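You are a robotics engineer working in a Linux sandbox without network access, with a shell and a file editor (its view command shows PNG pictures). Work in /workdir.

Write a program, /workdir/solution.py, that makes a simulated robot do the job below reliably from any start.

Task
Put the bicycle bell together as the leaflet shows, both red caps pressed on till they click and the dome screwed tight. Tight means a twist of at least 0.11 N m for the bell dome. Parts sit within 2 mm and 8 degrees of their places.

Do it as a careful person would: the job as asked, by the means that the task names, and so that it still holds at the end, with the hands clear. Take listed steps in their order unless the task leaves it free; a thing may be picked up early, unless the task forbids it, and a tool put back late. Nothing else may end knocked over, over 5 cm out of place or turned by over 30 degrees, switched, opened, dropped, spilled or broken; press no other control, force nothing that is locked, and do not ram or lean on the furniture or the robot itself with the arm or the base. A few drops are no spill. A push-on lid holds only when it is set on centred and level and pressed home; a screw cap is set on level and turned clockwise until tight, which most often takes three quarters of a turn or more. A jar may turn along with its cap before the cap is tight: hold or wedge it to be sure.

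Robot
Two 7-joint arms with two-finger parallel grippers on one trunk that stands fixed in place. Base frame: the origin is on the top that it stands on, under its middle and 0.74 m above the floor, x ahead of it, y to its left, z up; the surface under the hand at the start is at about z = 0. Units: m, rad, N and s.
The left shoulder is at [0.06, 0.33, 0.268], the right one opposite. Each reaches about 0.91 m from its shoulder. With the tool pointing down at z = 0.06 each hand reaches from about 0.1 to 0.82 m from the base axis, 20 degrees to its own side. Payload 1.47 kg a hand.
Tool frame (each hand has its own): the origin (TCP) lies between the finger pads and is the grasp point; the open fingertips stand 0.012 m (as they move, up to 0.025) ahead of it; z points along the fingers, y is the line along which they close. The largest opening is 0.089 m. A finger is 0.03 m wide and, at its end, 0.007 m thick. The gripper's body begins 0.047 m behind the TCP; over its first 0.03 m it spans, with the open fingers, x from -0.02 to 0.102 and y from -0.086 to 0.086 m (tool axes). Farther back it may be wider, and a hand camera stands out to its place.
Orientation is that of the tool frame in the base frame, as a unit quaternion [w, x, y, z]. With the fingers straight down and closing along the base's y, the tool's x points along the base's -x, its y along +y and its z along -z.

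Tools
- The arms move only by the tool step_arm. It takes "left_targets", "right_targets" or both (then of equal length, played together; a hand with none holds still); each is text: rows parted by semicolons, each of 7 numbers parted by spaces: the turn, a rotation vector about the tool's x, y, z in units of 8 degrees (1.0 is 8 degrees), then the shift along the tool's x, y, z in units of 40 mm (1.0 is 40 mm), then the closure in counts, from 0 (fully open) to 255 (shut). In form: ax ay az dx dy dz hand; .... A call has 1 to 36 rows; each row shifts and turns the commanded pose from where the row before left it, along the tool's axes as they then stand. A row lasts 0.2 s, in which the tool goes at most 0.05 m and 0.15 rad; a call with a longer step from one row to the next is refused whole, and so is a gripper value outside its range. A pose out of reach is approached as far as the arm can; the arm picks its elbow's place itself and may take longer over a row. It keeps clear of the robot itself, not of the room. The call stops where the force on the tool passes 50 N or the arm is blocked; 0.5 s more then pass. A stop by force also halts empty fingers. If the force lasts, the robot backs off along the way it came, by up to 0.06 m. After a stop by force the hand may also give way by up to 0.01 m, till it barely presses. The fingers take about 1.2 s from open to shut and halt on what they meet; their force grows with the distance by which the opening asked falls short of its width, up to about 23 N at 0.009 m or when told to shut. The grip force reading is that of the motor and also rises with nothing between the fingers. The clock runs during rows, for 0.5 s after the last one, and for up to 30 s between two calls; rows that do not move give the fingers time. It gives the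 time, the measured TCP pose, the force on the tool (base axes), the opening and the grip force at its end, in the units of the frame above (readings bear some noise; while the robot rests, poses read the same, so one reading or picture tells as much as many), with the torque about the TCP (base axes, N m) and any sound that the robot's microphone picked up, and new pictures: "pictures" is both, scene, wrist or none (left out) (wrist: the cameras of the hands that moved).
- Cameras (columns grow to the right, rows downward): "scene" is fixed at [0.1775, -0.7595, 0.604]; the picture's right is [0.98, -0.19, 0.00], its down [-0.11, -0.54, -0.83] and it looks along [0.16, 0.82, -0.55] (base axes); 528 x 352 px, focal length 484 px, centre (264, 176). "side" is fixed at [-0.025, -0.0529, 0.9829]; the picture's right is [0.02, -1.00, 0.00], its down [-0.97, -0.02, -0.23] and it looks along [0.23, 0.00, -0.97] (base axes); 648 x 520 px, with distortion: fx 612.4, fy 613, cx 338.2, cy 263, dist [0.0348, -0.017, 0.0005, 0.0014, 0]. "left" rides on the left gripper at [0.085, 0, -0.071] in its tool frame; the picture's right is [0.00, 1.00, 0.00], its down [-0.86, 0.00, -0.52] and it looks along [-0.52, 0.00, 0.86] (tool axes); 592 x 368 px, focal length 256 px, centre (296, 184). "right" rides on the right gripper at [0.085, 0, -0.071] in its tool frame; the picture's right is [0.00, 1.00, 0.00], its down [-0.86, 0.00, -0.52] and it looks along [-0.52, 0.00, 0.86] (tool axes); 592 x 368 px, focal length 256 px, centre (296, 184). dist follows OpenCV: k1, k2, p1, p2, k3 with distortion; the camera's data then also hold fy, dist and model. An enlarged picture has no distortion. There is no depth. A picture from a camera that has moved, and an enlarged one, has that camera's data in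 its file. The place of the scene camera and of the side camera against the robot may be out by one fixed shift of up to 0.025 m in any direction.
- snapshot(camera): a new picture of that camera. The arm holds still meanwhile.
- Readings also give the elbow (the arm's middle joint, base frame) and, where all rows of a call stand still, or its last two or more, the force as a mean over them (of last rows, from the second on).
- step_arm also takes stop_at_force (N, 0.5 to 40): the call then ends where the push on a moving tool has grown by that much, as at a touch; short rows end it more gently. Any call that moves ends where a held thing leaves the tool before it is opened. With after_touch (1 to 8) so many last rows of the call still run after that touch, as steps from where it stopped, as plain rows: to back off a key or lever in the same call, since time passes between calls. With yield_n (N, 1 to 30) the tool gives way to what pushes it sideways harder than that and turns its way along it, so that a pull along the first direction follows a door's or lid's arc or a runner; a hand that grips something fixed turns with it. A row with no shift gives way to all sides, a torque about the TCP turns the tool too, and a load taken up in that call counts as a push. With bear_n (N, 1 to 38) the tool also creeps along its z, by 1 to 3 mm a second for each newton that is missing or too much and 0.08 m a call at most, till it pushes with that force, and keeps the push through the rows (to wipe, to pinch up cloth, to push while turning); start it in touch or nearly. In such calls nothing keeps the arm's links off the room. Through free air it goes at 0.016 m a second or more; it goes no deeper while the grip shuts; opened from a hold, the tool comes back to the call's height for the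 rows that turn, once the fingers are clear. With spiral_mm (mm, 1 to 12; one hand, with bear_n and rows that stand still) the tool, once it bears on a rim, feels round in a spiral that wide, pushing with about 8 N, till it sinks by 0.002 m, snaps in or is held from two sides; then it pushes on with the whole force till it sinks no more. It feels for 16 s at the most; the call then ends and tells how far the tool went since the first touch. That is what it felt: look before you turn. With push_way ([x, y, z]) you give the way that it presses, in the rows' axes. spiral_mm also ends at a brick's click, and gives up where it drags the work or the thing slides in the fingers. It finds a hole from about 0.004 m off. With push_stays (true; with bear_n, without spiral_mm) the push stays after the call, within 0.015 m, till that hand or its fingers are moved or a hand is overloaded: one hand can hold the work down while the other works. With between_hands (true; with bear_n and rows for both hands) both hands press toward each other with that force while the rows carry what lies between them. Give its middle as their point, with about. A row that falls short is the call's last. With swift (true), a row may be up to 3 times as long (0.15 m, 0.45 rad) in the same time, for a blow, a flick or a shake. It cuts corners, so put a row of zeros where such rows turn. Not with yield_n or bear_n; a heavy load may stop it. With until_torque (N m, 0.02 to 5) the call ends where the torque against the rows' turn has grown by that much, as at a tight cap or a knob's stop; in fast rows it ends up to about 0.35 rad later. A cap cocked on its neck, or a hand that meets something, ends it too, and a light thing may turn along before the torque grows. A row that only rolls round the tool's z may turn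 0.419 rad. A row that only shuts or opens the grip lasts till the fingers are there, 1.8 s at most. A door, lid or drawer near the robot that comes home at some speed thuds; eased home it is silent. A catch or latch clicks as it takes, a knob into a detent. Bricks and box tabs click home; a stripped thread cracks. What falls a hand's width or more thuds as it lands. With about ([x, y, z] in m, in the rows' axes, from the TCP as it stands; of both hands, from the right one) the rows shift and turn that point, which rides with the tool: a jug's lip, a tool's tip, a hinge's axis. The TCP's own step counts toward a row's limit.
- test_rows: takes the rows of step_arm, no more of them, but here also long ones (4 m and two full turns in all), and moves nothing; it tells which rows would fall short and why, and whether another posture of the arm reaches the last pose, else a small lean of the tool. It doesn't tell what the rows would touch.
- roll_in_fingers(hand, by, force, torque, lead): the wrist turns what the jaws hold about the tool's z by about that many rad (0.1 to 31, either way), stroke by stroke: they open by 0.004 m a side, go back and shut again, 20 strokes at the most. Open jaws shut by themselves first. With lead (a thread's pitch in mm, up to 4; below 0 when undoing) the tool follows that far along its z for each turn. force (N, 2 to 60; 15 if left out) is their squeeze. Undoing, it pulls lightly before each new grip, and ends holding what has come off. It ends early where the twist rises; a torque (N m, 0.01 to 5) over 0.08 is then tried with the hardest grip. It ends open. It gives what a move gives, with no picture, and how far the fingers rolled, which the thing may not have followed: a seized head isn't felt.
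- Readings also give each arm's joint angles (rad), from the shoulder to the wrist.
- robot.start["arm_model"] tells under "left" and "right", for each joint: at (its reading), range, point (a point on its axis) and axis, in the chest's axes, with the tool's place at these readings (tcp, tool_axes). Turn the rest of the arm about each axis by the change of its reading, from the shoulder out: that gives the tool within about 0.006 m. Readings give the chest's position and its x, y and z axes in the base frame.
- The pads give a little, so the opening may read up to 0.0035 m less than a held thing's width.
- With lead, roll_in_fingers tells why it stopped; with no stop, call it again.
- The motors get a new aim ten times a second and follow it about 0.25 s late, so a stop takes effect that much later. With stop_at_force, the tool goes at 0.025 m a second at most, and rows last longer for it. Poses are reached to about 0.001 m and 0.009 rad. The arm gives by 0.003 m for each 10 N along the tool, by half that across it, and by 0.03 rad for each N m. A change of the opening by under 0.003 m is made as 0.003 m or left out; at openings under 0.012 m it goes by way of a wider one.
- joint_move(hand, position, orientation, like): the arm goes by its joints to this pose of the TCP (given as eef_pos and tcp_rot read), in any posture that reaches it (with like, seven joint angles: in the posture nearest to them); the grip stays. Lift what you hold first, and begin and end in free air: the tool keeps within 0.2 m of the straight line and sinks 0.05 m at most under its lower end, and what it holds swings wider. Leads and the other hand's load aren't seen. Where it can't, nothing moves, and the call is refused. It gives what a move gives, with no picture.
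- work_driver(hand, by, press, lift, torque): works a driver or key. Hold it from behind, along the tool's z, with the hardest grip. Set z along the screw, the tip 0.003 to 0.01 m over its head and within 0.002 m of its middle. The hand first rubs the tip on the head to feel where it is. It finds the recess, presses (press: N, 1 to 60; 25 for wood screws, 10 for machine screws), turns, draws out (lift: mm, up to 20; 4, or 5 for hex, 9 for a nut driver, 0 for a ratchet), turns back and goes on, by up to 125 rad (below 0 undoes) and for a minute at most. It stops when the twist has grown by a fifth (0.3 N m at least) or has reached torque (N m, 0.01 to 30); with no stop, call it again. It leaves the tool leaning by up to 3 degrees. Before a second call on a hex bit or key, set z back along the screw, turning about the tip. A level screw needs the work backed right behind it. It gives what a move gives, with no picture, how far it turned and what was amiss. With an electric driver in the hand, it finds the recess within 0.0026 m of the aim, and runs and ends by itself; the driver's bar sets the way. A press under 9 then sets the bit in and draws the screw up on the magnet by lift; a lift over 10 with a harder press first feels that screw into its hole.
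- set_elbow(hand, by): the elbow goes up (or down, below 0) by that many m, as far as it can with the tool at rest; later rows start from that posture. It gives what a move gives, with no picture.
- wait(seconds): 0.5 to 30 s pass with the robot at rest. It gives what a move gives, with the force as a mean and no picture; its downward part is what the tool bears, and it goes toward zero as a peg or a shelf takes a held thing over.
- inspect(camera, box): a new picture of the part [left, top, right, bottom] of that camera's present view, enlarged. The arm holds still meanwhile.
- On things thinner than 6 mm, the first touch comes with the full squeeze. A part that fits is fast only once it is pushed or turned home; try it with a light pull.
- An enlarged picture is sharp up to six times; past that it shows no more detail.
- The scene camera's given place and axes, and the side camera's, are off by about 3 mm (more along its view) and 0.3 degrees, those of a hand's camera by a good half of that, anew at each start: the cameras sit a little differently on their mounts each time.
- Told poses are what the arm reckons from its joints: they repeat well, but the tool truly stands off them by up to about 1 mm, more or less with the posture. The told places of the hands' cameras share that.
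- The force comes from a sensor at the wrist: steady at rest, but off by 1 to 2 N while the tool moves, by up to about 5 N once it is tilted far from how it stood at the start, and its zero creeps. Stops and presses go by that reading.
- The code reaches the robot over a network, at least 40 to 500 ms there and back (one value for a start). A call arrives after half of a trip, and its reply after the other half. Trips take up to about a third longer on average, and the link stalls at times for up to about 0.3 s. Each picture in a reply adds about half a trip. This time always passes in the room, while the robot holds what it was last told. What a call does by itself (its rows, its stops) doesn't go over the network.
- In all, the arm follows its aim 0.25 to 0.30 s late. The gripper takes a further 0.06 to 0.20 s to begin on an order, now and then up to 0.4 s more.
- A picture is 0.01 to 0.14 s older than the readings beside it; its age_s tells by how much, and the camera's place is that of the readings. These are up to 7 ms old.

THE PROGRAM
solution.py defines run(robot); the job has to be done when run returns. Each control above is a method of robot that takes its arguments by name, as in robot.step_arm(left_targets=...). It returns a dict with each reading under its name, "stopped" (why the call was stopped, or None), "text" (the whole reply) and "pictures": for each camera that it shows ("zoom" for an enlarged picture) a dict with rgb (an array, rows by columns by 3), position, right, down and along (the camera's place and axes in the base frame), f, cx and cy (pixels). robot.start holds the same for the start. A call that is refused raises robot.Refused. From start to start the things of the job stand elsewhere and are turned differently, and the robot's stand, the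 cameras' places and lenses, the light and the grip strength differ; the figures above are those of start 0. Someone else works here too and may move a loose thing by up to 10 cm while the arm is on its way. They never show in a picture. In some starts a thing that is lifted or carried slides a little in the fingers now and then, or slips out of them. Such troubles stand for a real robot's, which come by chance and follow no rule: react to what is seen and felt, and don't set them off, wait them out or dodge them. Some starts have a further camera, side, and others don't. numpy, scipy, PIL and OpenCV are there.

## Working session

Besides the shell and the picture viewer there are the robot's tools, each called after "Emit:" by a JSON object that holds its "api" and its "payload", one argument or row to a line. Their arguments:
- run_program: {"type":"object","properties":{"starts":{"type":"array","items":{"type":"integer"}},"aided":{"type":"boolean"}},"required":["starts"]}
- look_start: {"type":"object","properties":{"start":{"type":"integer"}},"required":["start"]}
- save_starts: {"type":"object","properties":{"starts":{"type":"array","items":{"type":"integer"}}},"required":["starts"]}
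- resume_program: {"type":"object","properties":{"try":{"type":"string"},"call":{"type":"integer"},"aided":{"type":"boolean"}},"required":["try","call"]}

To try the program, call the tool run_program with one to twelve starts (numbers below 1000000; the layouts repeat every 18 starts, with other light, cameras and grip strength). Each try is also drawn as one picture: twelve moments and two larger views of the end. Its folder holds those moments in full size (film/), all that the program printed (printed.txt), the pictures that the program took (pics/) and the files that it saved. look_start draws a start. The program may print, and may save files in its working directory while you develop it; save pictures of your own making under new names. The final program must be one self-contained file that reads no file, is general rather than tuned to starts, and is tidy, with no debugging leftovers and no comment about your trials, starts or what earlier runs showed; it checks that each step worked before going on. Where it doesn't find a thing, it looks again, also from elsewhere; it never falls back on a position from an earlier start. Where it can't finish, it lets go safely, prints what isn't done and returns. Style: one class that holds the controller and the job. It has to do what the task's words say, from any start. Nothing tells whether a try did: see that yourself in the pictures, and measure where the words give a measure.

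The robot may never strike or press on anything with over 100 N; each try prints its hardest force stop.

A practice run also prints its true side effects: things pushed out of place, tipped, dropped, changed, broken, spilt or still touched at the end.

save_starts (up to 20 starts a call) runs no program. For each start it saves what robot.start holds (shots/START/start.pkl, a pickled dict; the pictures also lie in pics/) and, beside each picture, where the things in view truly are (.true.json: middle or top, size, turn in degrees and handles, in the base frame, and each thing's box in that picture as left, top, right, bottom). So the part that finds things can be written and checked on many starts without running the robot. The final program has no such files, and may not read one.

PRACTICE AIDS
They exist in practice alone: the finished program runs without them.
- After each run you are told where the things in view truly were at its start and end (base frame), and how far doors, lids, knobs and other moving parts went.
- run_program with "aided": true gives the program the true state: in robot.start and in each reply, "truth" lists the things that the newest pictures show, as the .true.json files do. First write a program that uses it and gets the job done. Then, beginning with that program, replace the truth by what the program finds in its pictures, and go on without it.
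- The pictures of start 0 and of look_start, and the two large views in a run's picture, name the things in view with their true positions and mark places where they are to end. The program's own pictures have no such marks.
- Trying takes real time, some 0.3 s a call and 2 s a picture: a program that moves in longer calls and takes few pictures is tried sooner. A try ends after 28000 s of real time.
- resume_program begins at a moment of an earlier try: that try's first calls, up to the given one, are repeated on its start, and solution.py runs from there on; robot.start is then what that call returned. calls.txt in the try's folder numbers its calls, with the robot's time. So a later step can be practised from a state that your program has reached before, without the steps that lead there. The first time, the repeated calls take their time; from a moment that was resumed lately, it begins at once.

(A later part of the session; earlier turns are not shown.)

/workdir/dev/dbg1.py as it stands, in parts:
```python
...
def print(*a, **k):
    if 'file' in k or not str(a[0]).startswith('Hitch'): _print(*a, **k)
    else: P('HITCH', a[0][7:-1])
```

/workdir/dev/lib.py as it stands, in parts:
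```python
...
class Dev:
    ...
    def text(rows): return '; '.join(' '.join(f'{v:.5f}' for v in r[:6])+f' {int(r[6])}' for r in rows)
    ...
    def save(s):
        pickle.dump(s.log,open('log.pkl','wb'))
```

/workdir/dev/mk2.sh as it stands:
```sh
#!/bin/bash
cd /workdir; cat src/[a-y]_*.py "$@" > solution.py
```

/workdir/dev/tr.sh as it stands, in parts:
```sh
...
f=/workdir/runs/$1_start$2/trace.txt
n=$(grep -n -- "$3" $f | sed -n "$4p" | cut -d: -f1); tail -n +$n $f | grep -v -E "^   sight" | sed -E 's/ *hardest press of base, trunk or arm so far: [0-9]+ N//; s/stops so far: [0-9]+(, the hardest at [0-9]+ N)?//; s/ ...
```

```bash
cd /workdir && cat src/c_arm.py
```

```text
# ---------------------------------------------------------------------------------- the job
TRAVEL, ROLL_HEIGHT = 190, 290  # heights for moves in free air
TABLE_DEPTH, BOARD_TOP = 650, 8.7
RELEASE_LEANS = (0, 20, 40, 55, 65, 75)

# Something to keep clear of: an upright box with rounded corners, or without its halves a cylinder.
Post = namedtuple("Post", "x y radius top half_x half_y turn", defaults=(0, 0, 0))
TRUNK_POSTS = [Post(0, 0, 48, 55), Post(-20, 0, 25, 112, 68), Post(-10, 0, 22, 900)]
STAND_POSTS = [Post(0, 0, 29, 1), Post(0, 41.2, 0, -7, 16, 8.5), Post(0, -6, 0, -6, 12, 39),
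               Post(0, 0, 0, -63, 32, 61.5), *[Post(x, y, 6, -58) for x in (-23, 23) for y in (-53, 53)]]

# rest: height of the origin on its board or the table; patch: radii of its colour patch;
# period: its turn of symmetry; width, opening: jaws on it and round it; tips: where the
# fingertips hold it, above its origin; entry: how far it slides down its pin;
# topple: the greatest tilt from which it falls back upright.
Kind = namedtuple("Kind", "shape rest patch period width opening tips entry topple")
KINDS = {"stand": Kind(STAND, 72, (40, 72), 360, 0, 0, 0, 0, 0),
         "lever": Kind(LEVER, 27, (15, 25), 360, 4, 12.6, -1.5, 9, 60),
         "gear": Kind(GEAR, 29.5, (8, 14), 18, 18.4, 28, -4.3, 9.6, 60),
         "rotor": Kind(ROTOR, 36.5, (12, 23), 180, 12, 21, -8.3, 27, 23),
         "ring": Kind(RING, 25, (7, 11), 0, 14, 22, -5.5, 7, 60),
         "cap": Kind(CAP, 27, (5, 10), 0, 10, 18, -6, 4, 50),
         "dome": Kind(DOME, 0, (21, 33), 0, 57, 68, 3, 24, 60)}
SKINS = {name: skin(kind.shape) for name, kind in KINDS.items()}
PARTS = [name for name in KINDS if name != "stand"]

# The boards that the parts come on: two kinds that stand in line along each, and its half width.
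BOARDS = (("rotor", "gear", 45), ("cap", "ring", 52))

# The leaflet's steps, each with the part's seat on the stand; the dome's is the start of its thread.
STEPS = [("lever", shift(*LEVER_PIN, 7) @ spin(-10)), ("gear", shift(*GEAR_PIN, 9.5)), ("rotor", shift(z=19.5)),
         *[("ring", shift(*peg, 17)) for peg in PEGS], *[("cap", shift(*peg, 24)) for peg in PEGS],
         ("dome", shift(z=9))]
THREAD = 3.2  # how far the dome goes down its thread
TIGHT = 0.18  # N m
PRESS = 41  # the hardest push on a cap, in N

# grip: the tool's pose in the frame of the part, once that is turned by `turn` about its own axis;
# width: that of the part between the fingers, or 0 if it is only dragged;
# direct: whether the part goes straight to its seat, or is first set down to be taken anew.
Plan = namedtuple("Plan", "cost hand wrist grip width opening turn direct", defaults=(0, False))
# where: the part's pose in the tool frame.
Held = namedtuple("Held", "name where plan")


class Hitch(Exception):
    """A step did not work out, but may be tried again."""


class DeadEnd(Exception):
    """The job cannot be finished."""


class BellAssembly:
    """Controller of both arms and their cameras, and the job itself."""

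    def __init__(self, robot):
        self.robot, self.state = robot, robot.start
        self.hand = "left"
        self.aim = {hand: self.tool(hand) for hand in HANDS}
        self.closure = dict.fromkeys(HANDS, 0)
        self.arms = {hand: self.read_arm(hand) for hand in HANDS}
        self.told_mount = {hand: inverse(self.tool(hand)) @ self.told_camera(robot.start["pictures"][hand])
                           for hand in HANDS}
        self.mount = dict(self.told_mount)
        self.calibrated = set()
        self.known = {name: [] for name in KINDS}
        self.table = [-500, 500]
        self.table_colour = None
        self.paper, self.bare = np.zeros((0, 2)), np.zeros((0, 2))
        self.pins, self.boards = [], []
        self.fitted, self.turns = [], {"lever": 0, "rotor": 0}
        self.held, self.last_seen, self.letdowns = None, None, []
        self.sounds = ""
        self.setbacks = Counter()

    # ------------------------------------------------------------------------------ readings

    def call(self, control, **arguments):
        """Calls one of the robot's controls and notes any sound that comes with the reply."""
        reply = getattr(self.robot, control)(**arguments)
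        self.sounds += " ".join(row for row in reply["text"].splitlines() if "heard" in row)
        return reply

    def read_arm(self, hand):
        model = self.robot.start["arm_model"][hand]
        axes = np.array(model["axis"])
        turn = Rotation.from_matrix(np.array(model["tool_axes"]).T).as_rotvec(degrees=True)
        return {"at": np.degrees(model["at"]), "range": np.degrees(model["range"]),
                "point": 1000 * np.array(model["point"]), "axis": axes / np.linalg.norm(axes, axis=1)[:, None],
                "tool": pose(1000 * np.array(model["tcp"]), turn),
                "chest": 1000 * np.array(self.robot.start["chest position"])}

    def tool(self, hand=None):
        w, x, y, z = self.state[f"{hand or self.hand}_tcp_rot"]
        return pose(1000 * np.array(self.state[f"{hand or self.hand}_eef_pos"]),
                    Rotation.from_quat([x, y, z, w]).as_rotvec(degrees=True))

    def width(self):
        return 1000 * self.state[f"{self.hand}_grip_width"]

    def force(self):
        return np.array(self.state[f"{self.hand}_force"])

    def twist(self):
        return self.state[f"{self.hand}_torque"][2]

    def angles(self):
        return np.degrees(self.state[f"{self.hand}_joint angles"])

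    def wrist(self):
        return min(WRISTS, key=lambda wrist: abs(wrist - self.angles()[4]))

    @staticmethod
    def told_camera(picture):
        axes = Rotation.from_matrix(np.array([picture[key] for key in ("right", "down", "along")]).T)
        return pose(1000 * np.array(picture["position"]), axes.as_rotvec(degrees=True))

    def look(self, at=None, size=None):
        """A view through the working hand's camera, enlarged to show `size` mm around `at`."""
        whole = self.robot.start["pictures"][self.hand]
        if at is None:
            picture = self.call("snapshot", camera=self.hand)["pictures"][self.hand]
        else:
            frame = np.array(whole["rgb"].shape[1::-1])
            x, y, depth = carry(inverse(self.tool() @ self.mount[self.hand]), at)
            half = frame / 2 * np.clip(size * whole["f"] / depth / frame[1], 1 / 6, 1)
            middle = np.clip([whole["cx"], whole["cy"]] + whole["f"] * np.array([x, y]) / depth, half, frame - half)
            window = [round(v) for v in (*(middle - half), *(middle + half))]
            picture = self.call("inspect", camera=self.hand, box=window)["pictures"]["zoom"]
        tool = self.told_camera(picture) @ inverse(self.told_mount[self.hand])
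        rgb = np.asarray(picture["rgb"])
        return {"rgb": rgb, "soft": cv2.GaussianBlur(np.sqrt(np.float32(rgb) + 4), (0, 0), 1),
                "f": picture["f"], "centre": np.array([picture["cx"], picture["cy"]]),
                "camera": tool @ self.mount[self.hand], "tool": tool,
                "screens": [(fingers(self.width(), 0.3), tool @ FINGER_AXES)]}

    # ------------------------------------------------------------------------------ room to move

    def paper_gap(self, points, radius=0):
        """How far balls round the points stay in front of the leaflets, which lean away from the robot."""
        beside = np.abs(points[:, 1:2] - self.paper[:, 1]) < radius + 15
        return np.min(self.paper[:, 0] + 0.4 * points[:, 2:] - points[:, :1] - radius, where=beside, initial=999)

    def on_stand(self, name, seat):
        """The pose of a part at its seat. Rings and caps go round with the rotor, as far as that was seen turned."""
        return self.known["stand"][0] @ spin(self.turns["rotor"] * (name in ("rotor", "ring", "cap"))) @ seat

    def built(self):
        """The stand and the parts on it, as (name, pose) pairs."""
        seats = [("stand", np.eye(4)), *self.fitted] if self.known["stand"] else []
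        return [(name, self.on_stand(name, seat)) for name, seat in seats]

    def posts(self):
        """What is known to stand on the table, apart from the parts and their pins."""
        posts = TRUNK_POSTS + self.boards + [Post(*self.arms[hand]["point"][0, :2], 62, 330) for hand in HANDS]
        for stand in self.known["stand"]:
            posts += [Post(*carry(stand, (x, y, 0))[:2], radius, stand[2, 3] + top, half_x, half_y, yaw_of(stand))
                      for x, y, radius, top, half_x, half_y, _ in STAND_POSTS]
        return posts

    def clearance(self, tool, width, own_pin=None):
        """The least gap between the hand at this pose and the things on the table."""
        posts = self.posts() + [pin for pin in self.pins if pin != own_pin]
        x, y, radius, top, half_x, half_y, turn = np.array(posts).T
        points = carry(tool, hand_cloud(width))
        local = (points[:, :1] - x + 1j * (points[:, 1:2] - y)) * np.exp(-1j * np.radians(turn))
        beside = np.hypot(np.maximum(abs(local.real) - half_x, 0), np.maximum(abs(local.imag) - half_y, 0)) - radius
        gap = min(np.maximum(beside, points[:, 2:] - top).min(), self.paper_gap(points))
        for name, where in self.built() + [(name, where) for name in PARTS for where in self.known[name]]:
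            if np.linalg.norm(points - where[:3, 3], axis=1).min() < 130:
                spots = carry(where, SKINS[name][::5])
                gap = min(gap, np.maximum(cdist(points[:, :2], spots[:, :2]) - 4, points[:, 2:] - spots[:, 2]).min())
        return gap

    def room(self, hand, angles):
        """How far the arm stays clear of the table, of the leaflets and of any wall at the table's ends."""
        tool, joints, axes = arm_chain(self.arms[hand], angles)
        elbow_housing = joints[3] + 80 * axes[3]
        x, y, _ = np.vstack([elbow_housing, joints[3:], carry(tool, [(0, 40, -30), (0, -40, -30), (70, 0, -70)])]).T
        margins = (80, 90, 110, 110, 90, 55, 55, 55)
        walls = np.min([y - min(self.table), max(self.table) - y, TABLE_DEPTH - x], 0) - margins
        paper = min(self.paper_gap(joints[5:6], 75), self.paper_gap(carry(tool, [(0, 0, -150)]), 50))
        return min(walls.min(), joints[3:, 2].min() - 75, paper)

    def effort(self, hand, goal, wrist):
        """How awkward a pose is for a hand: for its joints, its elbow, and for nearness to the shoulders."""
        angles = joint_angles(self.arms[hand], goal, wrist)
        room = -1 if angles is None else self.room(hand, angles)
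        if room < 0:
            return np.inf
        flange_and_camera = carry(goal, [(0, 0, -200), (100, 0, -70)])[:, :2]
        crowding = 0
        for side in HANDS:
            needed = (215, 160) if side != hand else (150 if wrist > 0 else 195, 135)
            distances = np.linalg.norm(flange_and_camera - self.arms[side]["point"][0, :2], axis=1)
            crowding += np.maximum(needed - distances, 0).sum()
        return strain(self.arms[hand], angles) + crowding / 8 + max(0, 50 - room) / 25

    # ------------------------------------------------------------------------------ motion

    def path(self, goals, pace):
        """Poses that lead from the commanded one straight from goal to goal, `pace` mm at a time,
        in steps that the arm takes without rounding them."""
        path = [self.aim[self.hand]]
        for start, goal in zip([path[0], *goals], goals):
            way = inverse(start) @ goal
            count = int(max(1, np.ceil(np.linalg.norm(way[:3, 3]) / pace), np.ceil(np.linalg.norm(turn_of(way)) / 8)))
            for part in np.arange(1, count + 1) / count:
                step = inverse(path[-1]) @ start @ pose(part * way[:3, 3], part * turn_of(way))
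                path.append(path[-1] @ pose(step[:3, 3].round(1), np.degrees(np.radians(turn_of(step)).round(3))))
        return path

    def targets(self, path):
        steps = [inverse(before) @ after for before, after in zip(path, path[1:])]
        rows = [" ".join(f"{v:.5f}" for v in (*turn_of(step) / 8, *step[:3, 3] / 40)) for step in steps]
        return {f"{self.hand}_targets": "; ".join(f"{row} {self.closure[self.hand]}" for row in rows)}

    def in_reach(self, *goals):
        return "fall short" not in self.call("test_rows", **self.targets(self.path(goals, 1000)[:37]))["text"]

    def move(self, *goals, pace=30, width=None, rest=0, **options):
        """Moves the working hand straight through the goals; tells whether it got there unhindered.
        On its way down among the things on the table it always stops at a touch."""
        if width is not None:
            self.closure[self.hand] = int(np.clip(round(255 * (1 - width / OPEN)), 0, 255))
        path = self.path(goals or [self.aim[self.hand]], pace)
        path += [path[-1]] * rest
        if path[-1][2, 3] < min(path[0][2, 3] - 5, TRAVEL - 10):
            options.setdefault("stop_at_force", 12)
        for first in range(0, len(path) - 1, 36):
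            stretch = path[first:first + 37]
            self.state = self.call("step_arm", **self.targets(stretch), **options)
            if not self.arrive(stretch):
                return False
        return True

    def arrive(self, path):
        """Whether the last call got to the end of its path; notes the pose that later rows start from."""
        close = np.linalg.norm((self.tool() - path[-1])[:3, 3]) < 4 + 0.4 * np.linalg.norm(self.force())
        finished = close and not self.state["stopped"] and "out of reach" not in self.state["text"]
        self.aim[self.hand] = path[-1] if finished else self.tool()
        if self.held and "left the tool" in self.state["text"]:
            name, self.held, self.last_seen = self.held.name, None, self.tool()[:3, 3]
            raise Hitch(f"the {name} has slipped out of the fingers")
        if "on the row's line" in self.state["text"]:
            way = (path[-1] - path[0])[:3, 3]
            self.aim[self.hand] = shift(*way * (way @ (self.tool() - path[-1])[:3, 3]) / (way @ way + 1e-9)) @ path[-1]
        return finished

    def rise(self, height=TRAVEL, ahead=-np.inf):
        """Draws the hand up to at least this height, and at least so far ahead of the trunk."""
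        x, _, z = self.aim[self.hand][:3, 3]
        if height > z + 1 or ahead > x + 1:
            self.move(shift(max(0, ahead - x), 0, max(0, height - z)) @ self.aim[self.hand])

    def joint_move(self, *route):
        """Goes through these postures in free air if there is room all the way; tells whether it got there."""
        legs = zip([self.angles(), *route], route)
        room = [self.room(self.hand, angles) for leg in legs for angles in np.linspace(*leg, 6)]
        if min(room) < min(0, room[0]):
            return False
        for angles in route:
            goal = arm_chain(self.arms[self.hand], angles)[0]
            x, y, z, w = Rotation.from_matrix(goal[:3, :3]).as_quat().tolist()
            try:
                self.state = self.call("joint_move", hand=self.hand, position=(goal[:3, 3] / 1000).tolist(),
                                       orientation=[w, x, y, z], like=np.radians(angles).tolist())
            except self.robot.Refused:
                return False
            if not self.arrive([goal]):
                return False
        return True

    def roll_over(self, wrist):
        """Rolls the forearm to this posture, high over the table and in steps that keep the swing known."""
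        for x, y in ((330, 250), (330, 120), (330, 380), (400, 150), (400, 300), (380, 30)):
            station = (x, y * SIDE[self.hand], ROLL_HEIGHT)
            ends = [joint_angles(self.arms[self.hand], hand_pose(station, 180 * bool(roll)), roll)
                    for roll in (self.wrist(), wrist)]
            if all(end is not None for end in ends) and self.joint_move(*np.linspace(*ends, 4)):
                return True
        return False

    def swing(self, goal, wrist=0):
        """Carries the hand through free air to above the goal, or to a roomier pose near that."""
        goal = shift(z=max(0, TRAVEL - goal[2, 3])) @ goal
        self.rise(140)
        self.rise(TRAVEL, ahead=170)
        for roll in (0, wrist):
            if self.wrist() not in (wrist, roll) and not self.roll_over(roll):
                return False
        for *start, limit in ((TRAVEL, 170, 4), (TRAVEL + 60, 260, 4), (TRAVEL + 60, 260, 9)):
            self.rise(*start)
            for ahead, above in ((0, 0), (0, 60), (50, 30), (100, 50), (50, 100), (150, 100)):
                gate = shift(ahead, 0, above) @ goal
                if (self.effort(self.hand, gate, wrist) < limit + ahead / 50
                        and self.joint_move(joint_angles(self.arms[self.hand], gate, wrist))):
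                    return True
        return False

    def park(self):
        """Puts the working hand high on its own side, clear of the work and of the other arm."""
        home = hand_pose((300, 370 * SIDE[self.hand], 520), 0)
        return self.swing(home) or (self.swing(hand_pose((300, 0, 400), 0)) and self.swing(home))

    def use(self, hand):
        if hand != self.hand:
            if not self.park():
                raise Hitch(f"the {self.hand} hand cannot get out of the way")
            self.hand = hand
        if hand not in self.calibrated:
            self.calibrate()

    def outlooks(self, high, near, target, wrist, width):
        """Poses round `high` that show the target clear of the fingers and from another angle than `near`."""
        def ray(tool):
            return unit(target - (tool @ self.mount[self.hand])[:3, 3])

        found = []
        for x, y in product((-70, -45, -20, 20), (0, 60, -60)):
            outlook = shift(*(spin(yaw_of(high))[:3, :2] @ (x, y))) @ high
            _, down, along = ray(outlook) @ (outlook @ self.mount[self.hand])[:3, :3]
            parallax = np.degrees(np.arccos(min(1, ray(outlook) @ ray(near))))
            if -0.56 < down / along < 0.1 * bool(y) and self.clearance(outlook, width) > 10:
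                cost = max(0, 28 - parallax) / 6 + abs(y) / 120 + self.effort(self.hand, outlook, wrist)
                found.append((cost, outlook))
        return [outlook for cost, outlook in sorted(found, key=lambda entry: entry[0]) if cost < np.inf]

    def hover(self, goal, wrist, lift, target, size, width=None):
        """Brings the hand to `lift` over the goal, with one view of the target from high up and
        another from there. Returns both views and the way back, or None if there is no way."""
        high, near = lifted(goal, max(95, 145 - goal[2, 3])), lifted(goal, lift)
        outlooks = self.outlooks(high, near, target, wrist, width or self.width())
        if not (outlooks and self.swing(outlooks[0], wrist)):
            return None
        for outlook in outlooks[:3]:
            way = [outlook, lifted(near, 45), near]
            if self.in_reach(*way, goal):
                if not self.move(outlook, width=width):
                    return None
                first = self.look(target, size)
                if not self.move(*way[1:], pace=20, rest=1):
                    return None
                return [first, self.look(target, size)], way[::-1]
        return None
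```

```bash
cd /workdir && awk '$2>740 && $2<1060' runs/054_start913/calls.txt | awk '{printf "%s:%s:%s ", $1,$2,substr($4,1,4)}'; echo; ls runs/054_start913/pics | grep png | tr '\n' ' ' | cut -c1-4000 | tail -c 1500
```

```text
429:745.7:step 430:746.6:step 431:748.9:join 432:750.7:join 433:753.3:join 434:755.2:join 435:757.5:join 436:757.5:test 437:759.9:step 438:760.0:insp 439:765.5:step 440:765.5:insp 441:766.4:step 442:769.2:step 443:771.1:step 444:772.7:step 445:774.7:step 446:774.8:insp 447:777.8:step 448:779.0:step 449:780.4:join 450:780.5:test 451:781.3:step 452:781.3:insp 453:786.5:step 454:786.5:insp 455:786.6:insp 456:788.3:step 457:794.9:step 458:795.0:insp 459:796.8:step 460:798.2:step 461:800.8:step 462:802.5:step 463:803.3:step 464:804.3:step 465:805.9:step 466:807.9:step 467:809.7:step 468:810.8:step 469:812.3:join 470:812.4:snap 471:813.2:insp 472:820.2:insp 473:826.6:insp 474:834.3:join 475:834.4:insp 476:867.2:join 477:867.3:test 478:869.2:step 479:869.3:insp 480:874.5:step 481:874.5:insp 482:875.4:step 483:878.3:step 484:880.2:step 485:881.8:step 486:884.3:step 487:885.5:step 488:886.3:step 489:887.1:step 490:888.1:step 491:889.8:join 492:889.9:snap 493:890.7:insp 494:896.4:insp 495:903.4:insp 496:910.9:join 497:910.9:insp 498:942.5:join 499:942.5:test 500:944.3:step 501:944.4:insp 502:950.0:step 503:950.1:insp 504:951.0:step 505:953.8:step 506:955.7:step 507:957.3:step 508:959.4:step 509:960.6:step 510:961.4:step 511:963.2:step 512:964.2:step 513:965.6:join 514:965.6:snap 515:966.4:insp 516:972.4:insp 517:979.3:insp 518:985.9:insp 519:991.9:insp 520:999.5:step 521:1000.8:join 522:1000.9:snap 523:1001.8:insp 524:1009.1:insp 525:1016.4:insp 526:1024.5:join 527:1024.5:insp 528:1027.1:insp 529:1033.7:insp 530:1035.2:step 531:1038.6:join 532:1038.7:snap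 533:1039.2:insp 534:1045.7:insp 535:1052.2:insp 
png 430_zoom.png 432_zoom.png 433_zoom.png 434_zoom.png 438_left.png 439_zoom.png 440_zoom.png 442_zoom.png 444_zoom.png 445_zoom.png 448_zoom.png 449_zoom.png 450_zoom.png 453_left.png 454_zoom.png 456_zoom.png 460_zoom.png 462_zoom.png 472_zoom.png 474_zoom.png 485_zoom.png 487_zoom.png 493_zoom.png 499_zoom.png 502_zoom.png 503_zoom.png 506_zoom.png 518_left.png 519_zoom.png 520_zoom.png 521_zoom.png 524_zoom.png 528_zoom.png 530_zoom.png 542_left.png 543_zoom.png 544_zoom.png 545_zoom.png 547_zoom.png 552_zoom.png 554_zoom.png 565_left.png 566_zoom.png 567_zoom.png 568_zoom.png 569_zoom.png 570_zoom.png 574_left.png 575_zoom.png 576_zoom.png 577_zoom.png 579_zoom.png 580_zoom.png 581_zoom.png 584_left.png 585_zoom.png 586_zoom.png 587_zoom.png 590_zoom.png 594_zoom.png 596_zoom.png 603_zoom.png 608_left.png 609_zoom.png 610_zoom.png 611_zoom.png 613_zoom.png 618_zoom.png 620_zoom.png 626_zoom.png 631_left.png 632_zoom.png 633_zoom.png 634_zoom.png 635_zoom.png 636_zoom.png 639_left.png 640_zoom.png 641_zoom.png 643_zoom.png 645_zoom.png 647_zoom.png 648_zoom.png 649_zoom.png 652_left.png 653_zoom.png 654_zoom.png 655_zoom.png 657_zoom.png 658_zoom.png 659_zoom.png 663_left.png 664_zoom.png 665_zoom.png 666_zoom.png 668_zoom.png 669_zoom.png 670_zoom.png 673_left.png 674_zoom.png 675_zoom.png 676_zoom.png 677_zoom.png 681_left.png 682_zoom.png 683_zoom.png 684_zoom.png 685_zoom.png 688_left.png 689_zoom.png 690_zoom.png 691_zoom.png 693_zoom.png 694_zoom.png 695_zoom.png 
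```

```bash
cd /workdir && dev/mk2.sh dev/dbg0.py && python -m py_compile solution.py
```

```text
(no output)
```

Emit:
{"api": "run_program", "payload": {
  "starts": [913,806]
}}

```text
start 913: the program ran to its end; ended at 650 s after 406 calls; force stops 0; side effects: none; picture: runs/055_start913/film.png
truly, at the start (base frame, m): thumb lever middle [0.292, 0.657, 0.027], turned -71.0 degrees; white gear middle [0.233, 0.639, 0.025], turned -71.0 degrees; yellow striker rotor middle [0.188, 0.624, 0.029], turned -71.0 degrees; brass striker ring middle [0.27, 0.359, 0.024], turned -84.0 degrees; brass striker ring middle [0.275, 0.308, 0.024], turned -84.0 degrees; red peg cap middle [0.224, 0.354, 0.024], turned -84.0 degrees; red peg cap middle [0.23, 0.303, 0.024], turned -84.0 degrees; bell dome middle [0.13, 0.456, 0.015], turned -179.0 degrees; red knurled ring middle [0.293, 0.098, 0.026], turned -90.0 degrees; cassette leaflet middle [0.504, -0.07, 0.133], turned -90.0 degrees; new silver sprocket middle [0.217, 0.062, 0.026], turned -90.0 degrees; rusty sprocket middle [0.293, 0.178, 0.026], turned -90.0 degrees; gold sprocket middle [0.217, 0.138, 0.026], turned -90.0 degrees; sprocket board middle [0.255, 0.138, 0.014], turned -90.0 degrees; black sprocket middle [0.217, 0.214, 0.026], turned -90.0 degrees; gear board middle [0.245, 0.643, 0.014], turned -71.0 degrees
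truly, at the end (base frame, m): thumb lever middle [0.212, 0.486, 0.079], turned -88.0 degrees; white gear middle [0.235, 0.476, 0.077], turned -177.0 degrees; yellow striker rotor middle [0.235, 0.49, 0.084], turned -91.0 degrees; brass striker ring middle [0.235, 0.506, 0.087], turned -19.0 degrees; brass striker ring middle [0.235, 0.476, 0.087], turned 17.0 degrees; red peg cap middle [0.235, 0.506, 0.093], turned 64.0 degrees; red peg cap middle [0.235, 0.475, 0.093], turned -110.0 degrees; bell dome middle [0.235, 0.49, 0.094], turned -54.0 degrees
The bell is put together.

start 806: the program ran to its end; ended at 758 s after 452 calls; force stops 0; side effects: none; picture: runs/055_start806/film.png
truly, at the start (base frame, m): thumb lever middle [0.238, 0.603, 0.027], turned -121.0 degrees; white gear middle [0.186, 0.636, 0.025], turned -121.0 degrees; yellow striker rotor middle [0.145, 0.66, 0.029], turned -121.0 degrees; brass striker ring middle [0.267, 0.331, 0.024], turned -75.0 degrees; brass striker ring middle [0.281, 0.281, 0.024], turned -75.0 degrees; red peg cap middle [0.223, 0.319, 0.024], turned -75.0 degrees; red peg cap middle [0.236, 0.269, 0.024], turned -75.0 degrees; bell dome middle [0.144, 0.46, 0.015], turned 98.0 degrees; cassette leaflet middle [0.504, -0.12, 0.133], turned -90.0 degrees; red knurled ring middle [0.293, 0.048, 0.026], turned -90.0 degrees; rusty sprocket middle [0.293, 0.128, 0.026], turned -90.0 degrees; sprocket board middle [0.255, 0.088, 0.014], turned -90.0 degrees; gold sprocket middle [0.217, 0.088, 0.026], turned -90.0 degrees; gear board middle [0.196, 0.63, 0.014], turned -121.0 degrees; new silver sprocket middle [0.217, 0.012, 0.026], turned -90.0 degrees; black sprocket middle [0.217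, 0.164, 0.026], turned -90.0 degrees
truly, at the end (base frame, m): thumb lever middle [0.212, 0.436, 0.079], turned -90.0 degrees; white gear middle [0.235, 0.426, 0.077], turned -162.0 degrees; yellow striker rotor middle [0.235, 0.44, 0.084], turned -88.0 degrees; brass striker ring middle [0.235, 0.456, 0.087], turned 20.0 degrees; brass striker ring middle [0.236, 0.425, 0.087], turned -2.0 degrees; red peg cap middle [0.234, 0.456, 0.093], turned 143.0 degrees; red peg cap middle [0.235, 0.425, 0.093], turned 105.0 degrees; bell dome middle [0.235, 0.44, 0.094], turned 10.0 degrees
The bell is put together.
```

```bash
cd /workdir && cp dev/clean_v6.py solution.py && grep HITCH runs/055_start913/trace.txt runs/055_start806/trace.txt; n=$(grep -n "== place dome" runs/055_start913/trace.txt | head -1 | cut -d: -f1); tail -n +$n runs/055_start913/trace.txt | sed -E 's/ *hardest press of base, trunk or arm so far: [0-9]+ N//; s/ +/ /g' | cut -c1-170 | head -34; n=$(grep -n "== place dome" runs/055_start806/trace.txt | head -1 | cut -d: -f1); tail -n +$n runs/055_start806/trace.txt | sed -E 's/ *hardest press of base, trunk or arm so far: [0-9]+ N//; s/ +/ /g' | cut -c1-170 | head -30
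```

```text
runs/055_start806/trace.txt:HITCH the fingers cannot get round the dome
== place dome [ 0.25 -0.07 24.79 -23.21 177.78 0.85]
449 move l [184. 420.9 190. ] 75 err [-0.3 -0.5 -0.4] F [0.3 0.2 0.4] Tz 0.00 w 57.1 
452 swing l [318.4 449.6 199.5] -165 err [-0.5 0.1 -0.2] F [-0.2 0.1 0.5] Tz 0.01 w 57.1 [ 67 -27 -72 129 151 -65 26] 
453 move l [318.6 449.5 199.6] -165 err [-0.2 0. -0.1] F [-0.3 -0.1 0.4] Tz 0.01 w 57.1 
460 move l [235.5 490.3 150.6] -165 err [-0.2 -0. 0.1] F [-0.4 0.2 -0. ] Tz 0.01 w 57.1 
 fit dome v[87] at [235.07 490.51 126.19] yaw -0.2 tilt 1.2 q 0.64 d [-0.07 -0.04 0.23 -0.08 -1.17 0. ]
 cross_sight stand v[85, 86] at [235.06 490.58 71.37] yaw 0.0 tilt 0.0 q 0.72 d [ 0.22 -0.25 0.51 -0.01 -0.04 0.19]
461 move l [236.2 490.5 131.8] -165 err [0.2 0.3 0.2] F [-0.6 -0.2 0.3] Tz 0.01 w 57.1 
468 move l [236.2 490.5 104.3] -165 err [ 0.3 -0.2 -1.4] F [ 0.7 -1.2 -4.4] Tz 0.00 w 56.8 
 fit dome v[88] at [234.96 490.42 81.01] yaw -0.2 tilt 0.4 q 0.65 d [-0.45 -0.08 -0.03 -0. -0.27 0. ]
470 move l [235.9 489.5 104.3] 150 err [ 0.2 -0.2 -1.4] F [ 0.1 -1.1 -3.3] Tz 0.04 w 56.8 
471 move l [235.9 489.5 104.3] 150 err [ 0.1 -0.5 -0.2] F [-0.4 0.5 -0.1] Tz 0.01 w 66.0 
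474 move l [234.7 490.2 104.3] -137 err [0.1 0.2 0.5] F [-0.3 -0.1 -0. ] Tz 0.00 w 66.0 
476 move l [234.7 490.3 104.3] -137 err [0.2 0.1 0.4] F [-0.4 -0.1 -0.2] Tz 0.00 w 56.8 
480 move l [234.7 490.2 104.3] 133 err [0.2 0. 0.1] F [-0.5 0.2 -0.3] Tz 0.00 w 56.8 
481 move l [234.7 490.3 104.3] 133 err [ 0.2 -0. 0.1] F [-0.1 0.3 -0.2] Tz 0.00 w 65.6 
484 move l [234.8 490.2 104.1] -137 err [ 0.1 -0.1 0.3] F [-0.2 -0.3 -0.2] Tz 0.00 w 65.6 
486 move l [234.8 490.2 104.1] -137 err [0.3 0.1 0.2] F [-0.4 -0.2 -0.4] Tz 0.01 w 56.8 
490 move l [234.8 490.2 104.1] 133 err [ 0.4 -0. -0.2] F [ 0.1 -0.1 -0. ] Tz 0.02 w 56.4 
491 move l [234.8 490.2 104.1] 133 err [ 0.4 0.1 -0.2] F [-0.2 0.1 0.1] Tz 0.00 w 65.6 
494 move l [234.8 490.2 103.9] -137 err [-0.6 0.2 0.2] F [-0.4 -0.1 0.3] Tz 0.01 w 65.6 
496 move l [234.8 490.2 103.9] -137 err [-0.5 0.1 0.1] F [-0.1 -0.2 -0.1] Tz 0.00 w 56.4 
500 move l [234.8 490.2 103.9] 133 err [-0.5 -0.1 0. ] F [-0.9 -0.2 0.2] Tz 0.01 w 56.4 
501 move l [234.8 490.2 103.9] 133 err [-0.4 -0.1 0.1] F [-0.4 0.3 0.2] Tz 0.00 w 65.6 
504 move l [234.8 490.1 103.7] -137 err [ 0. -0. -0.3] F [-0.4 -0.2 0.1] Tz 0.01 w 65.6 
506 move l [234.8 490.1 103.7] -137 err [ 0. 0. -0.6] F [ 0.6 -0.2 -3.2] Tz 0.02 w 56.4 
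509 move l [234.8 490.1 103.7] 133 err [ 0.1 -0.1 -0.3] F [-0.3 -0.3 -0.1] Tz 0.02 w 56.4 
510 move l [234.8 490.1 103.7] 133 err [ 0. -0. -0.3] F [-0.2 0.2 -0.2] Tz 0.00 w 65.6 
513 move l [234.8 490.1 103.5] -137 err [-0. -0.6 0.1] F [-0.5 -0.3 -0.1] Tz 0.00 w 65.6 
515 move l [234.8 490.1 103.5] -137 err [-0.1 0.1 -0.3] F [-0.1 -1.8 -2.7] Tz -0.02 w 56.4 
518 move l [234.8 490.1 103.5] 133 err [-0.1 -0.1 -0.4] F [ 0.1 0.1 -0.4] Tz 0.02 w 56.4 
519 move l [234.8 490.1 103.5] 133 err [-0.1 -0. -0.4] F [-0.2 0.2 -0. ] Tz 0.00 w 65.6 
522 move l [234.8 490.1 103.3] -137 err [-0.1 0. 0. ] F [-0.1 0.1 0. ] Tz 0.00 w 65.6 
524 move l [234.8 490.1 103.3] -137 err [-0.1 0.2 -0.1] F [-0.3 -0.4 -0.3] Tz 0.01 w 56.4 
== place dome [ 13.54 -0.04 25.9 -169.04 -22.2 45.13]
563 move l [170. 458.1 190. ] 111 err [-0.1 1. 0.2] F [ 0.5 -0.3 0.9] Tz 0.08 w 56.2 
565 swing l [271.3 387.4 204.6] 15 err [ 0. -0.1 -0.6] F [ 0.6 -0.9 0.9] Tz 0.05 w 56.2 [-15 -21 1 141 0 90 0] 
566 move l [271.3 387.4 204.6] 15 err [ 0.1 -0.1 -0.4] F [ 0.8 -1. 0.9] Tz 0.06 w 56.2 
571 move l [236.4 440.3 155.6] 15 err [-0.4 -0. 0.1] F [ 0.7 -0.9 0.7] Tz 0.05 w 56.2 
 fit dome v[100] at [235.36 440.54 125.29] yaw -0.0 tilt 5.1 q 0.55 d [ 0.24 0.45 -0.94 2.3 -4.11 0. ]
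 fit dome v[100] at [234.58 439.88 123.89] yaw 0.1 tilt 2.3 q 0.84 d [-1.84 -0.57 0.1 -0.7 2.52 0. ]
 fit dome v[100] at [235.36 439.93 123.77] yaw -0.0 tilt 7.5 q 0.71 d [-1.03 -0.52 -0.22 -0.01 -0.1 -0. ]
 fit dome v[100] at [238.81 441.67 120.93] yaw -0.2 tilt 10.1 q 0.65 d [ 0.82 0.37 0.18 1.59 -1.31 0. ]
 fit dome v[100] at [233.48 440.01 123.32] yaw 0.1 tilt 2.8 q 0.85 d [-1.63 -0.08 0.1 0.16 3.09 0. ]
 fit dome v[100] at [238.14 440.5 120.6 ] yaw 0.2 tilt 6.3 q 0.57 d [ 3.03 0.41 0.36 -1.81 -5.72 -0. ]
 fit dome v[100] at [235.9 441.02 116.99] yaw 0.0 tilt 5.2 q 0.34 d [ 0.79 0.93 -0.24 4.76 -1.59 -0. ]
 fit dome v[100] at [234.19 439.77 123.69] yaw -0.1 tilt 9.5 q 0.77 d [-0.97 -0.33 0.33 -1.17 1.58 -0. ]
 fit dome v[100] at [236.54 440.4 120.84] yaw 0.0 tilt 6.8 q 0.50 d [ 1.34 0.28 0.8 -0.68 -1.15 -0. ]
 fit dome v[100] at [234.51 439.97 116.93] yaw -0.1 tilt 9.0 q 0.39 d [-0.56 -0.1 -0.38 -0.89 1.12 0. ]
 fit dome v[100] at [236.04 440.8 123.34] yaw -0.1 tilt 9.2 q 0.65 d [ 0.94 0.72 -0.05 2.16 -0.03 0. ]
 fit dome v[100] at [236.94 440.27 120.56] yaw -0.1 tilt 8.6 q 0.63 d [ 1.86 0.18 0.06 0.25 -0.2 0. ]
 fit dome v[100] at [235.72 441.3 116.72] yaw -0.3 tilt 12.8 q 0.38 d [ 0.53 1.19 -0.63 4.89 -2.64 0. ]
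 fit dome v[100] at [235.77 440.18 123.76] yaw -0.4 tilt 16.1 q 0.61 d [ 0.49 0.05 0.69 -1.34 0.02 0. ]
 fit dome v[100] at [234.57 439.58 120.89] yaw -0.7 tilt 19.6 q 0.40 d [-0.69 -0.55 0.46 -1.03 3.8 -0. ]
 fit dome v[100] at [236.29 440.45 116.98] yaw -0.2 tilt 12.3 q 0.34 d [ 1.2 0.36 0.09 0.6 -3.26 0. ]
 fit dome v[100] at [235.95 440.4 123.3 ] yaw -0.6 tilt 16.5 q 0.48 d [ 0.83 0.31 -0.18 1.36 0.28 -0. ]
 fit dome v[100] at [234.72 439.88 120.32] yaw -0.4 tilt 14.0 q 0.41 d [-0.35 -0.2 0.21 -1.12 2.11 0. ]
 fit dome v[100] at [234.06 440.54 117.03] yaw -0.4 tilt 14.4 q 0.31 d [-1.07 0.44 0.07 -1.65 1.67 0.02]
 cross_sight stand v[98, 99] at [234.06 439.57 70.16] yaw 0.1 tilt 0.0 q 0.89 d [-1.14 -0.73 -1.26 0. -0.05 0.09]
573 move l [235. 439.7 138.4] 15 err [-0.3 0.3 0.1] F [ 0.6 -0.5 0.9] Tz 0.03 w 56.2 
580 move l [235. 439.7 110.9] 15 err [-0.9 -0.1 -1.5] F [-2.7 -0.9 -1.6] Tz 0.07 w 56.2 
 fit dome v[101] at [234.64 439.72 80.32] yaw 0.2 tilt 0.6 q 0.83 d [-0.05 -0.06 0.01 -0.15 -0.2 0. ]
582 move l [234.9 439.5 110.9] -30 err [-0.9 -0.3 -1.3] F [-4.2 2.3 -2.5] Tz 0.03 w 56.2 
584 move l [234.8 439.4 110.9] -30 err [-0.9 -0.3 -1.2] F [ 0.1 -0.2 0.6] Tz -0.02 w 65.9 
```

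```bash
cd /workdir && python - <<'E'
from PIL import Image
import glob
d='runs/054_start913/pics/'
names=['485_zoom','487_zoom','493_zoom','499_zoom','502_zoom','503_zoom','506_zoom','518_left','528_zoom','530_zoom','552_zoom','554_zoom']
W,H=444,276
im=Image.new('RGB',(W*3,H*4))
from PIL import ImageDraw
for i,n in enumerate(names):
    a=Image.open(d+n+'.png').convert('RGB').resize((W,H)); ImageDraw.Draw(a).text((4,4),n,fill=(255,255,0)); im.paste(a,((i%3)*W,(i//3)*H))
im.save('/tmp/m.png')
E
```

```text
(no output)
```

View /tmp/m.png

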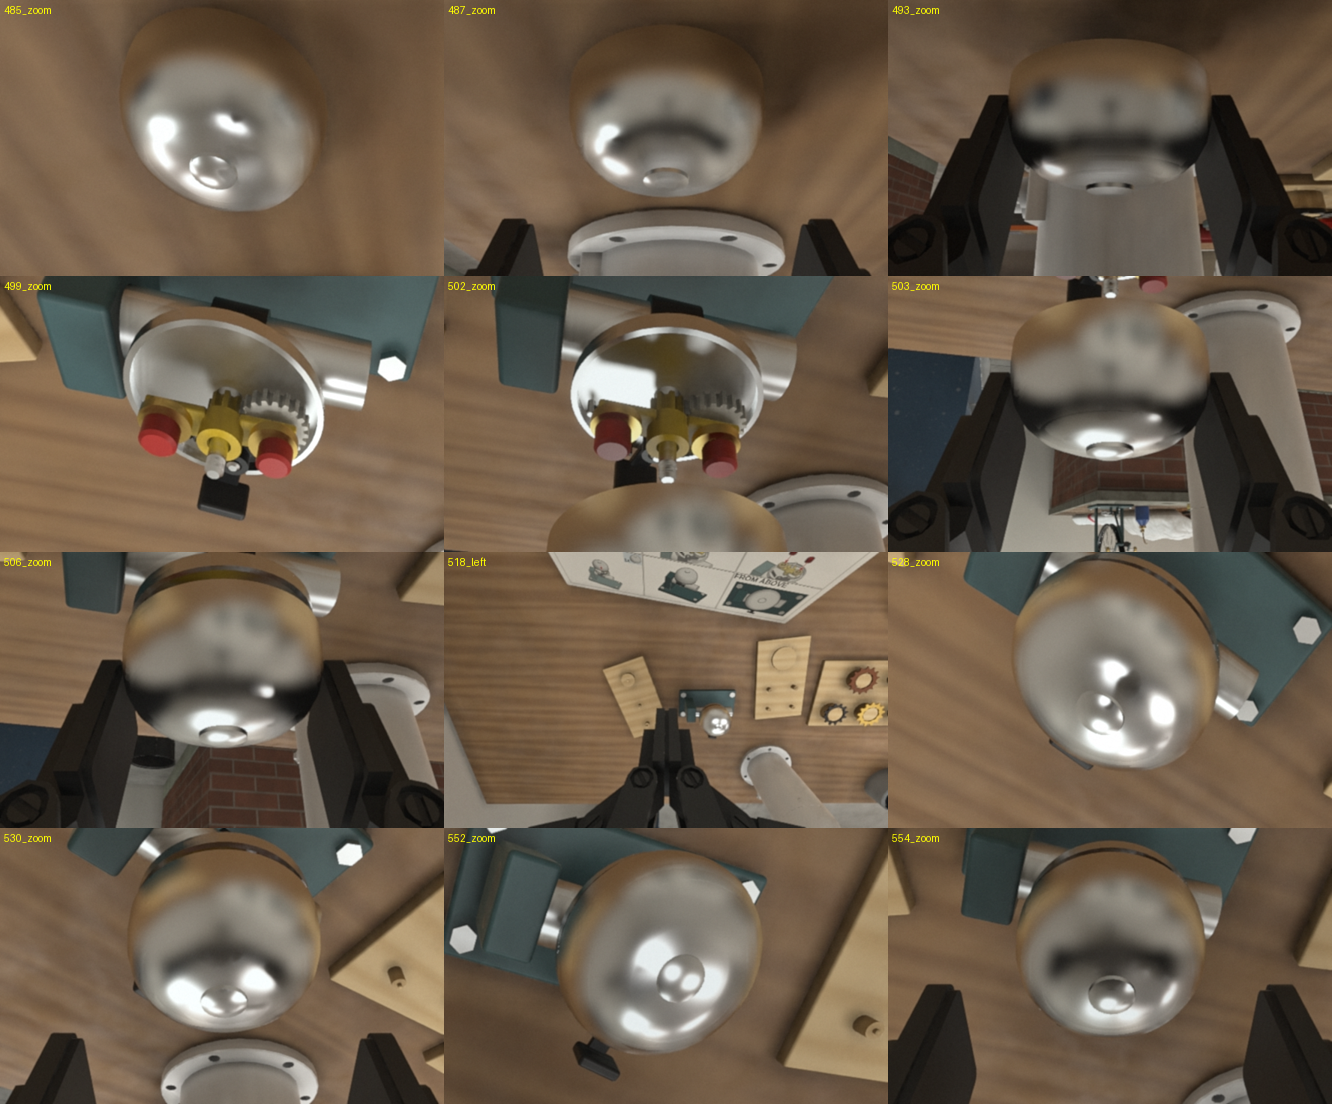

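```bash
cd /workdir && cat > /tmp/probe.py <<'E'
import numpy as np
def run(robot):
    def say(tag, s):
        extra = ' '.join(l for l in s['text'].split('\n') if not any(l.startswith(p) for p in ('time_s', 'left_', 'right_', 'chest', 'head')) and l.strip())
        print(tag, np.round(np.array(s['left_eef_pos'])*1000,1), 'F', s['left_force'], 'T', s['left_torque'], 'w', s['left_grip_width'], np.degrees(s['left_joint angles']).round(), s['stopped'], extra[:260] if s['stopped'] or tag=='start' or 'heard' in extra else '')
    say('start', robot.start)
    for i in range(14):
        s = robot.step_arm(left_targets="0 0 0.375 0 0 0 255; 0 0 0 0 0 0 255; 0 0 0 0 0 0 255")
        say(f'+{3*(i+1)}', s)
        if abs(s['left_torque'][2]) > 0.22: break
E
cp /tmp/probe.py solution.py; awk '$1>=455 && $1<=466' runs/054_start913/calls.txt; ls -d runs/043_start806 && awk '{print $1":"$2":"substr($4,1,4)}' runs/043_start806/calls.txt | tail -n 190 | head -80 | tr '\n' ' '
```

```text
455 786.6 s inspect
456 788.3 s step_arm
457 794.9 s step_arm
458 795.0 s inspect
459 796.8 s step_arm
460 798.2 s step_arm
461 800.8 s step_arm
462 802.5 s step_arm
463 803.3 s step_arm
464 804.3 s step_arm
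465 805.9 s step_arm
466 807.9 s step_arm
runs/043_start806
500:901.0:step 501:901.9:step 502:903.0:step 503:905.1:step 504:907.1:step 505:908.8:step 506:909.9:step 507:911.7:join 508:911.8:snap 509:912.9:insp 510:920.0:insp 511:926.8:insp 512:934.7:join 513:934.8:insp 514:960.1:join 515:960.4:test 516:962.3:step 517:962.4:insp 518:967.7:step 519:967.9:insp 520:968.8:step 521:971.7:step 522:973.7:step 523:975.4:step 524:977.4:step 525:977.5:insp 526:979.9:step 527:1010.7:join 528:1010.8:test 529:1017.7:step 530:1021.5:step 531:1023.0:step 532:1024.8:step 533:1025.9:step 534:1027.9:step 535:1029.1:step 536:1031.0:join 537:1031.1:snap 538:1032.0:insp 539:1040.8:join 540:1040.9:insp 541:1044.3:join 542:1046.2:join 543:1048.3:join 544:1050.3:join 545:1052.2:join 546:1052.3:test 547:1053.7:step 548:1053.8:insp 549:1059.5:step 550:1059.7:insp 551:1061.4:step 552:1063.7:step 553:1064.9:step 554:1066.6:step 555:1067.7:step 556:1068.7:step 557:1070.4:step 558:1071.7:step 559:1073.6:join 560:1073.7:test 561:1074.6:step 562:1074.7:insp 563:1081.1:step 564:1081.2:insp 565:1082.9:step 566:1084.6:join 567:1086.5:join 568:1088.4:join 569:1090.3:join 570:1091.1:join 571:1093.0:join 572:1094.9:join 573:1096.8:join 574:1099.9:join 575:1100.1:test 576:1101.1:step 577:1101.3:insp 578:1107.7:step 579:1107.9:insp 
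```

Emit:
{"api": "resume_program", "payload": {
  "try": "054_start913",
  "call": 463
}}

```text
start 913: the program ran to its end; ended at 820 s after 14 calls; force stops 0; side effects: bell dome is still touched; picture: runs/056_start913/film.png
truly, at the start (base frame, m): thumb lever middle [0.292, 0.657, 0.027], turned -71.0 degrees; white gear middle [0.233, 0.639, 0.025], turned -71.0 degrees; yellow striker rotor middle [0.188, 0.624, 0.029], turned -71.0 degrees; brass striker ring middle [0.27, 0.359, 0.024], turned -84.0 degrees; brass striker ring middle [0.275, 0.308, 0.024], turned -84.0 degrees; red peg cap middle [0.224, 0.354, 0.024], turned -84.0 degrees; red peg cap middle [0.23, 0.303, 0.024], turned -84.0 degrees; bell dome middle [0.13, 0.456, 0.015], turned -179.0 degrees; red knurled ring middle [0.293, 0.098, 0.026], turned -90.0 degrees; cassette leaflet middle [0.504, -0.07, 0.133], turned -90.0 degrees; new silver sprocket middle [0.217, 0.062, 0.026], turned -90.0 degrees; rusty sprocket middle [0.293, 0.178, 0.026], turned -90.0 degrees; gold sprocket middle [0.217, 0.138, 0.026], turned -90.0 degrees; sprocket board middle [0.255, 0.138, 0.014], turned -90.0 degrees; black sprocket middle [0.217, 0.214, 0.026], turned -90.0 degrees; gear board middle [0.245, 0.643, 0.014], turned -71.0 degrees
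truly, at the end (base frame, m): thumb lever middle [0.212, 0.486, 0.079], turned -90.0 degrees; white gear middle [0.235, 0.476, 0.077], turned -145.0 degrees; yellow striker rotor middle [0.235, 0.49, 0.084], turned -91.0 degrees; brass striker ring middle [0.236, 0.505, 0.087], turned -17.0 degrees; brass striker ring middle [0.235, 0.476, 0.087], turned 20.0 degrees; red peg cap middle [0.235, 0.506, 0.093], turned 66.0 degrees; red peg cap middle [0.235, 0.475, 0.093], turned -110.0 degrees; bell dome middle [0.235, 0.49, 0.097], turned 30.0 degrees; gear board middle [0.245, 0.644, 0.014], turned -71.0 degrees; dome board middle [0.288, 0.335, 0.013], turned -84.0 degrees; black sprocket middle [0.217, 0.214, 0.026], turned -90.0 degrees; bell leaflet middle [0.534, 0.539, 0.133], turned -100.0 degrees; rusty sprocket middle [0.293, 0.178, 0.026], turned -90.0 degrees; gold sprocket middle [0.217, 0.138, 0.026], turned -90.0 degrees; sprocket board middle [0.255, 0.138, 0.014], turned -90.0 degrees; red knurled ring middle [0.293, 0.098, 0.026], turned -90.0 degrees
start [234.8 490.1 104.7] F [5.0, -5.5, 2.1] T [0.0, 0.13, 0.0] w 0.0571 [-49. -39.   8. 172.   7.  47.  -4.] None left joints allow a turn about the tool's z of: [3.84, -3.84]
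+3 [234.8 490.1 104.7] F [4.3, -4.8, 2.2] T [0.01, 0.14, 0.02] w 0.0571 [-48. -39.   7. 172.   6.  47.  -7.] None 
+6 [234.8 490.2 104.7] F [4.3, -4.9, 2.4] T [-0.03, 0.07, 0.01] w 0.0571 [-48. -39.   7. 172.   6.  47.  -9.] None 
+9 [234.8 490.2 104.7] F [4.7, -5.2, 2.3] T [-0.01, 0.12, 0.01] w 0.0571 [-47. -39.   6. 172.   5.  47. -12.] None 
+12 [234.8 490.2 104.7] F [3.8, -4.9, 2.5] T [0.0, 0.05, 0.02] w 0.0571 [-47. -39.   5. 172.   5.  47. -14.] None 
+15 [234.7 490.2 104.6] F [4.5, -5.1, 2.4] T [0.0, 0.1, 0.02] w 0.0571 [-46. -39.   4. 172.   4.  47. -17.] None 
+18 [234.7 490.2 104.6] F [4.5, -4.9, 2.2] T [-0.04, 0.09, 0.01] w 0.0571 [-46. -39.   4. 172.   3.  47. -20.] None 
+21 [234.7 490.2 104.6] F [4.2, -4.7, 2.2] T [-0.04, 0.04, 0.0] w 0.0571 [-45. -39.   3. 172.   3.  47. -22.] None 
+24 [234.8 490.3 104.6] F [4.3, -5.5, 2.5] T [0.02, 0.09, -0.01] w 0.0571 [-44. -39.   2. 172.   2.  47. -25.] None 
+27 [234.7 490.3 104.6] F [4.1, -5.1, 2.4] T [0.0, 0.06, 0.0] w 0.0571 [-44. -39.   2. 172.   1.  47. -27.] None 
+30 [234.7 490.3 104.6] F [4.5, -5.3, 2.4] T [0.04, 0.1, 0.01] w 0.0571 [-43. -39.   1. 172.   1.  47. -30.] None 
+33 [234.7 490.3 104.6] F [4.1, -4.9, 2.4] T [-0.03, 0.05, 0.01] w 0.0571 [-43. -39.   0. 172.   0.  47. -32.] None 
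+36 [234.6 490.3 104.6] F [4.4, -4.9, 2.4] T [-0.04, 0.05, 0.01] w 0.0571 [-42. -39.  -1. 172.  -0.  47. -35.] None 
+39 [234.6 490.4 104.6] F [4.1, -5.3, 2.3] T [0.04, 0.03, 0.01] w 0.0571 [-42. -39.  -1. 172.  -1.  47. -38.] None 
+42 [234.7 490.4 104.6] F [4.0, -5.0, 2.1] T [-0.01, 0.0, 0.01] w 0.0571 [-41. -39.  -2. 172.  -2.  47. -40.] None
```

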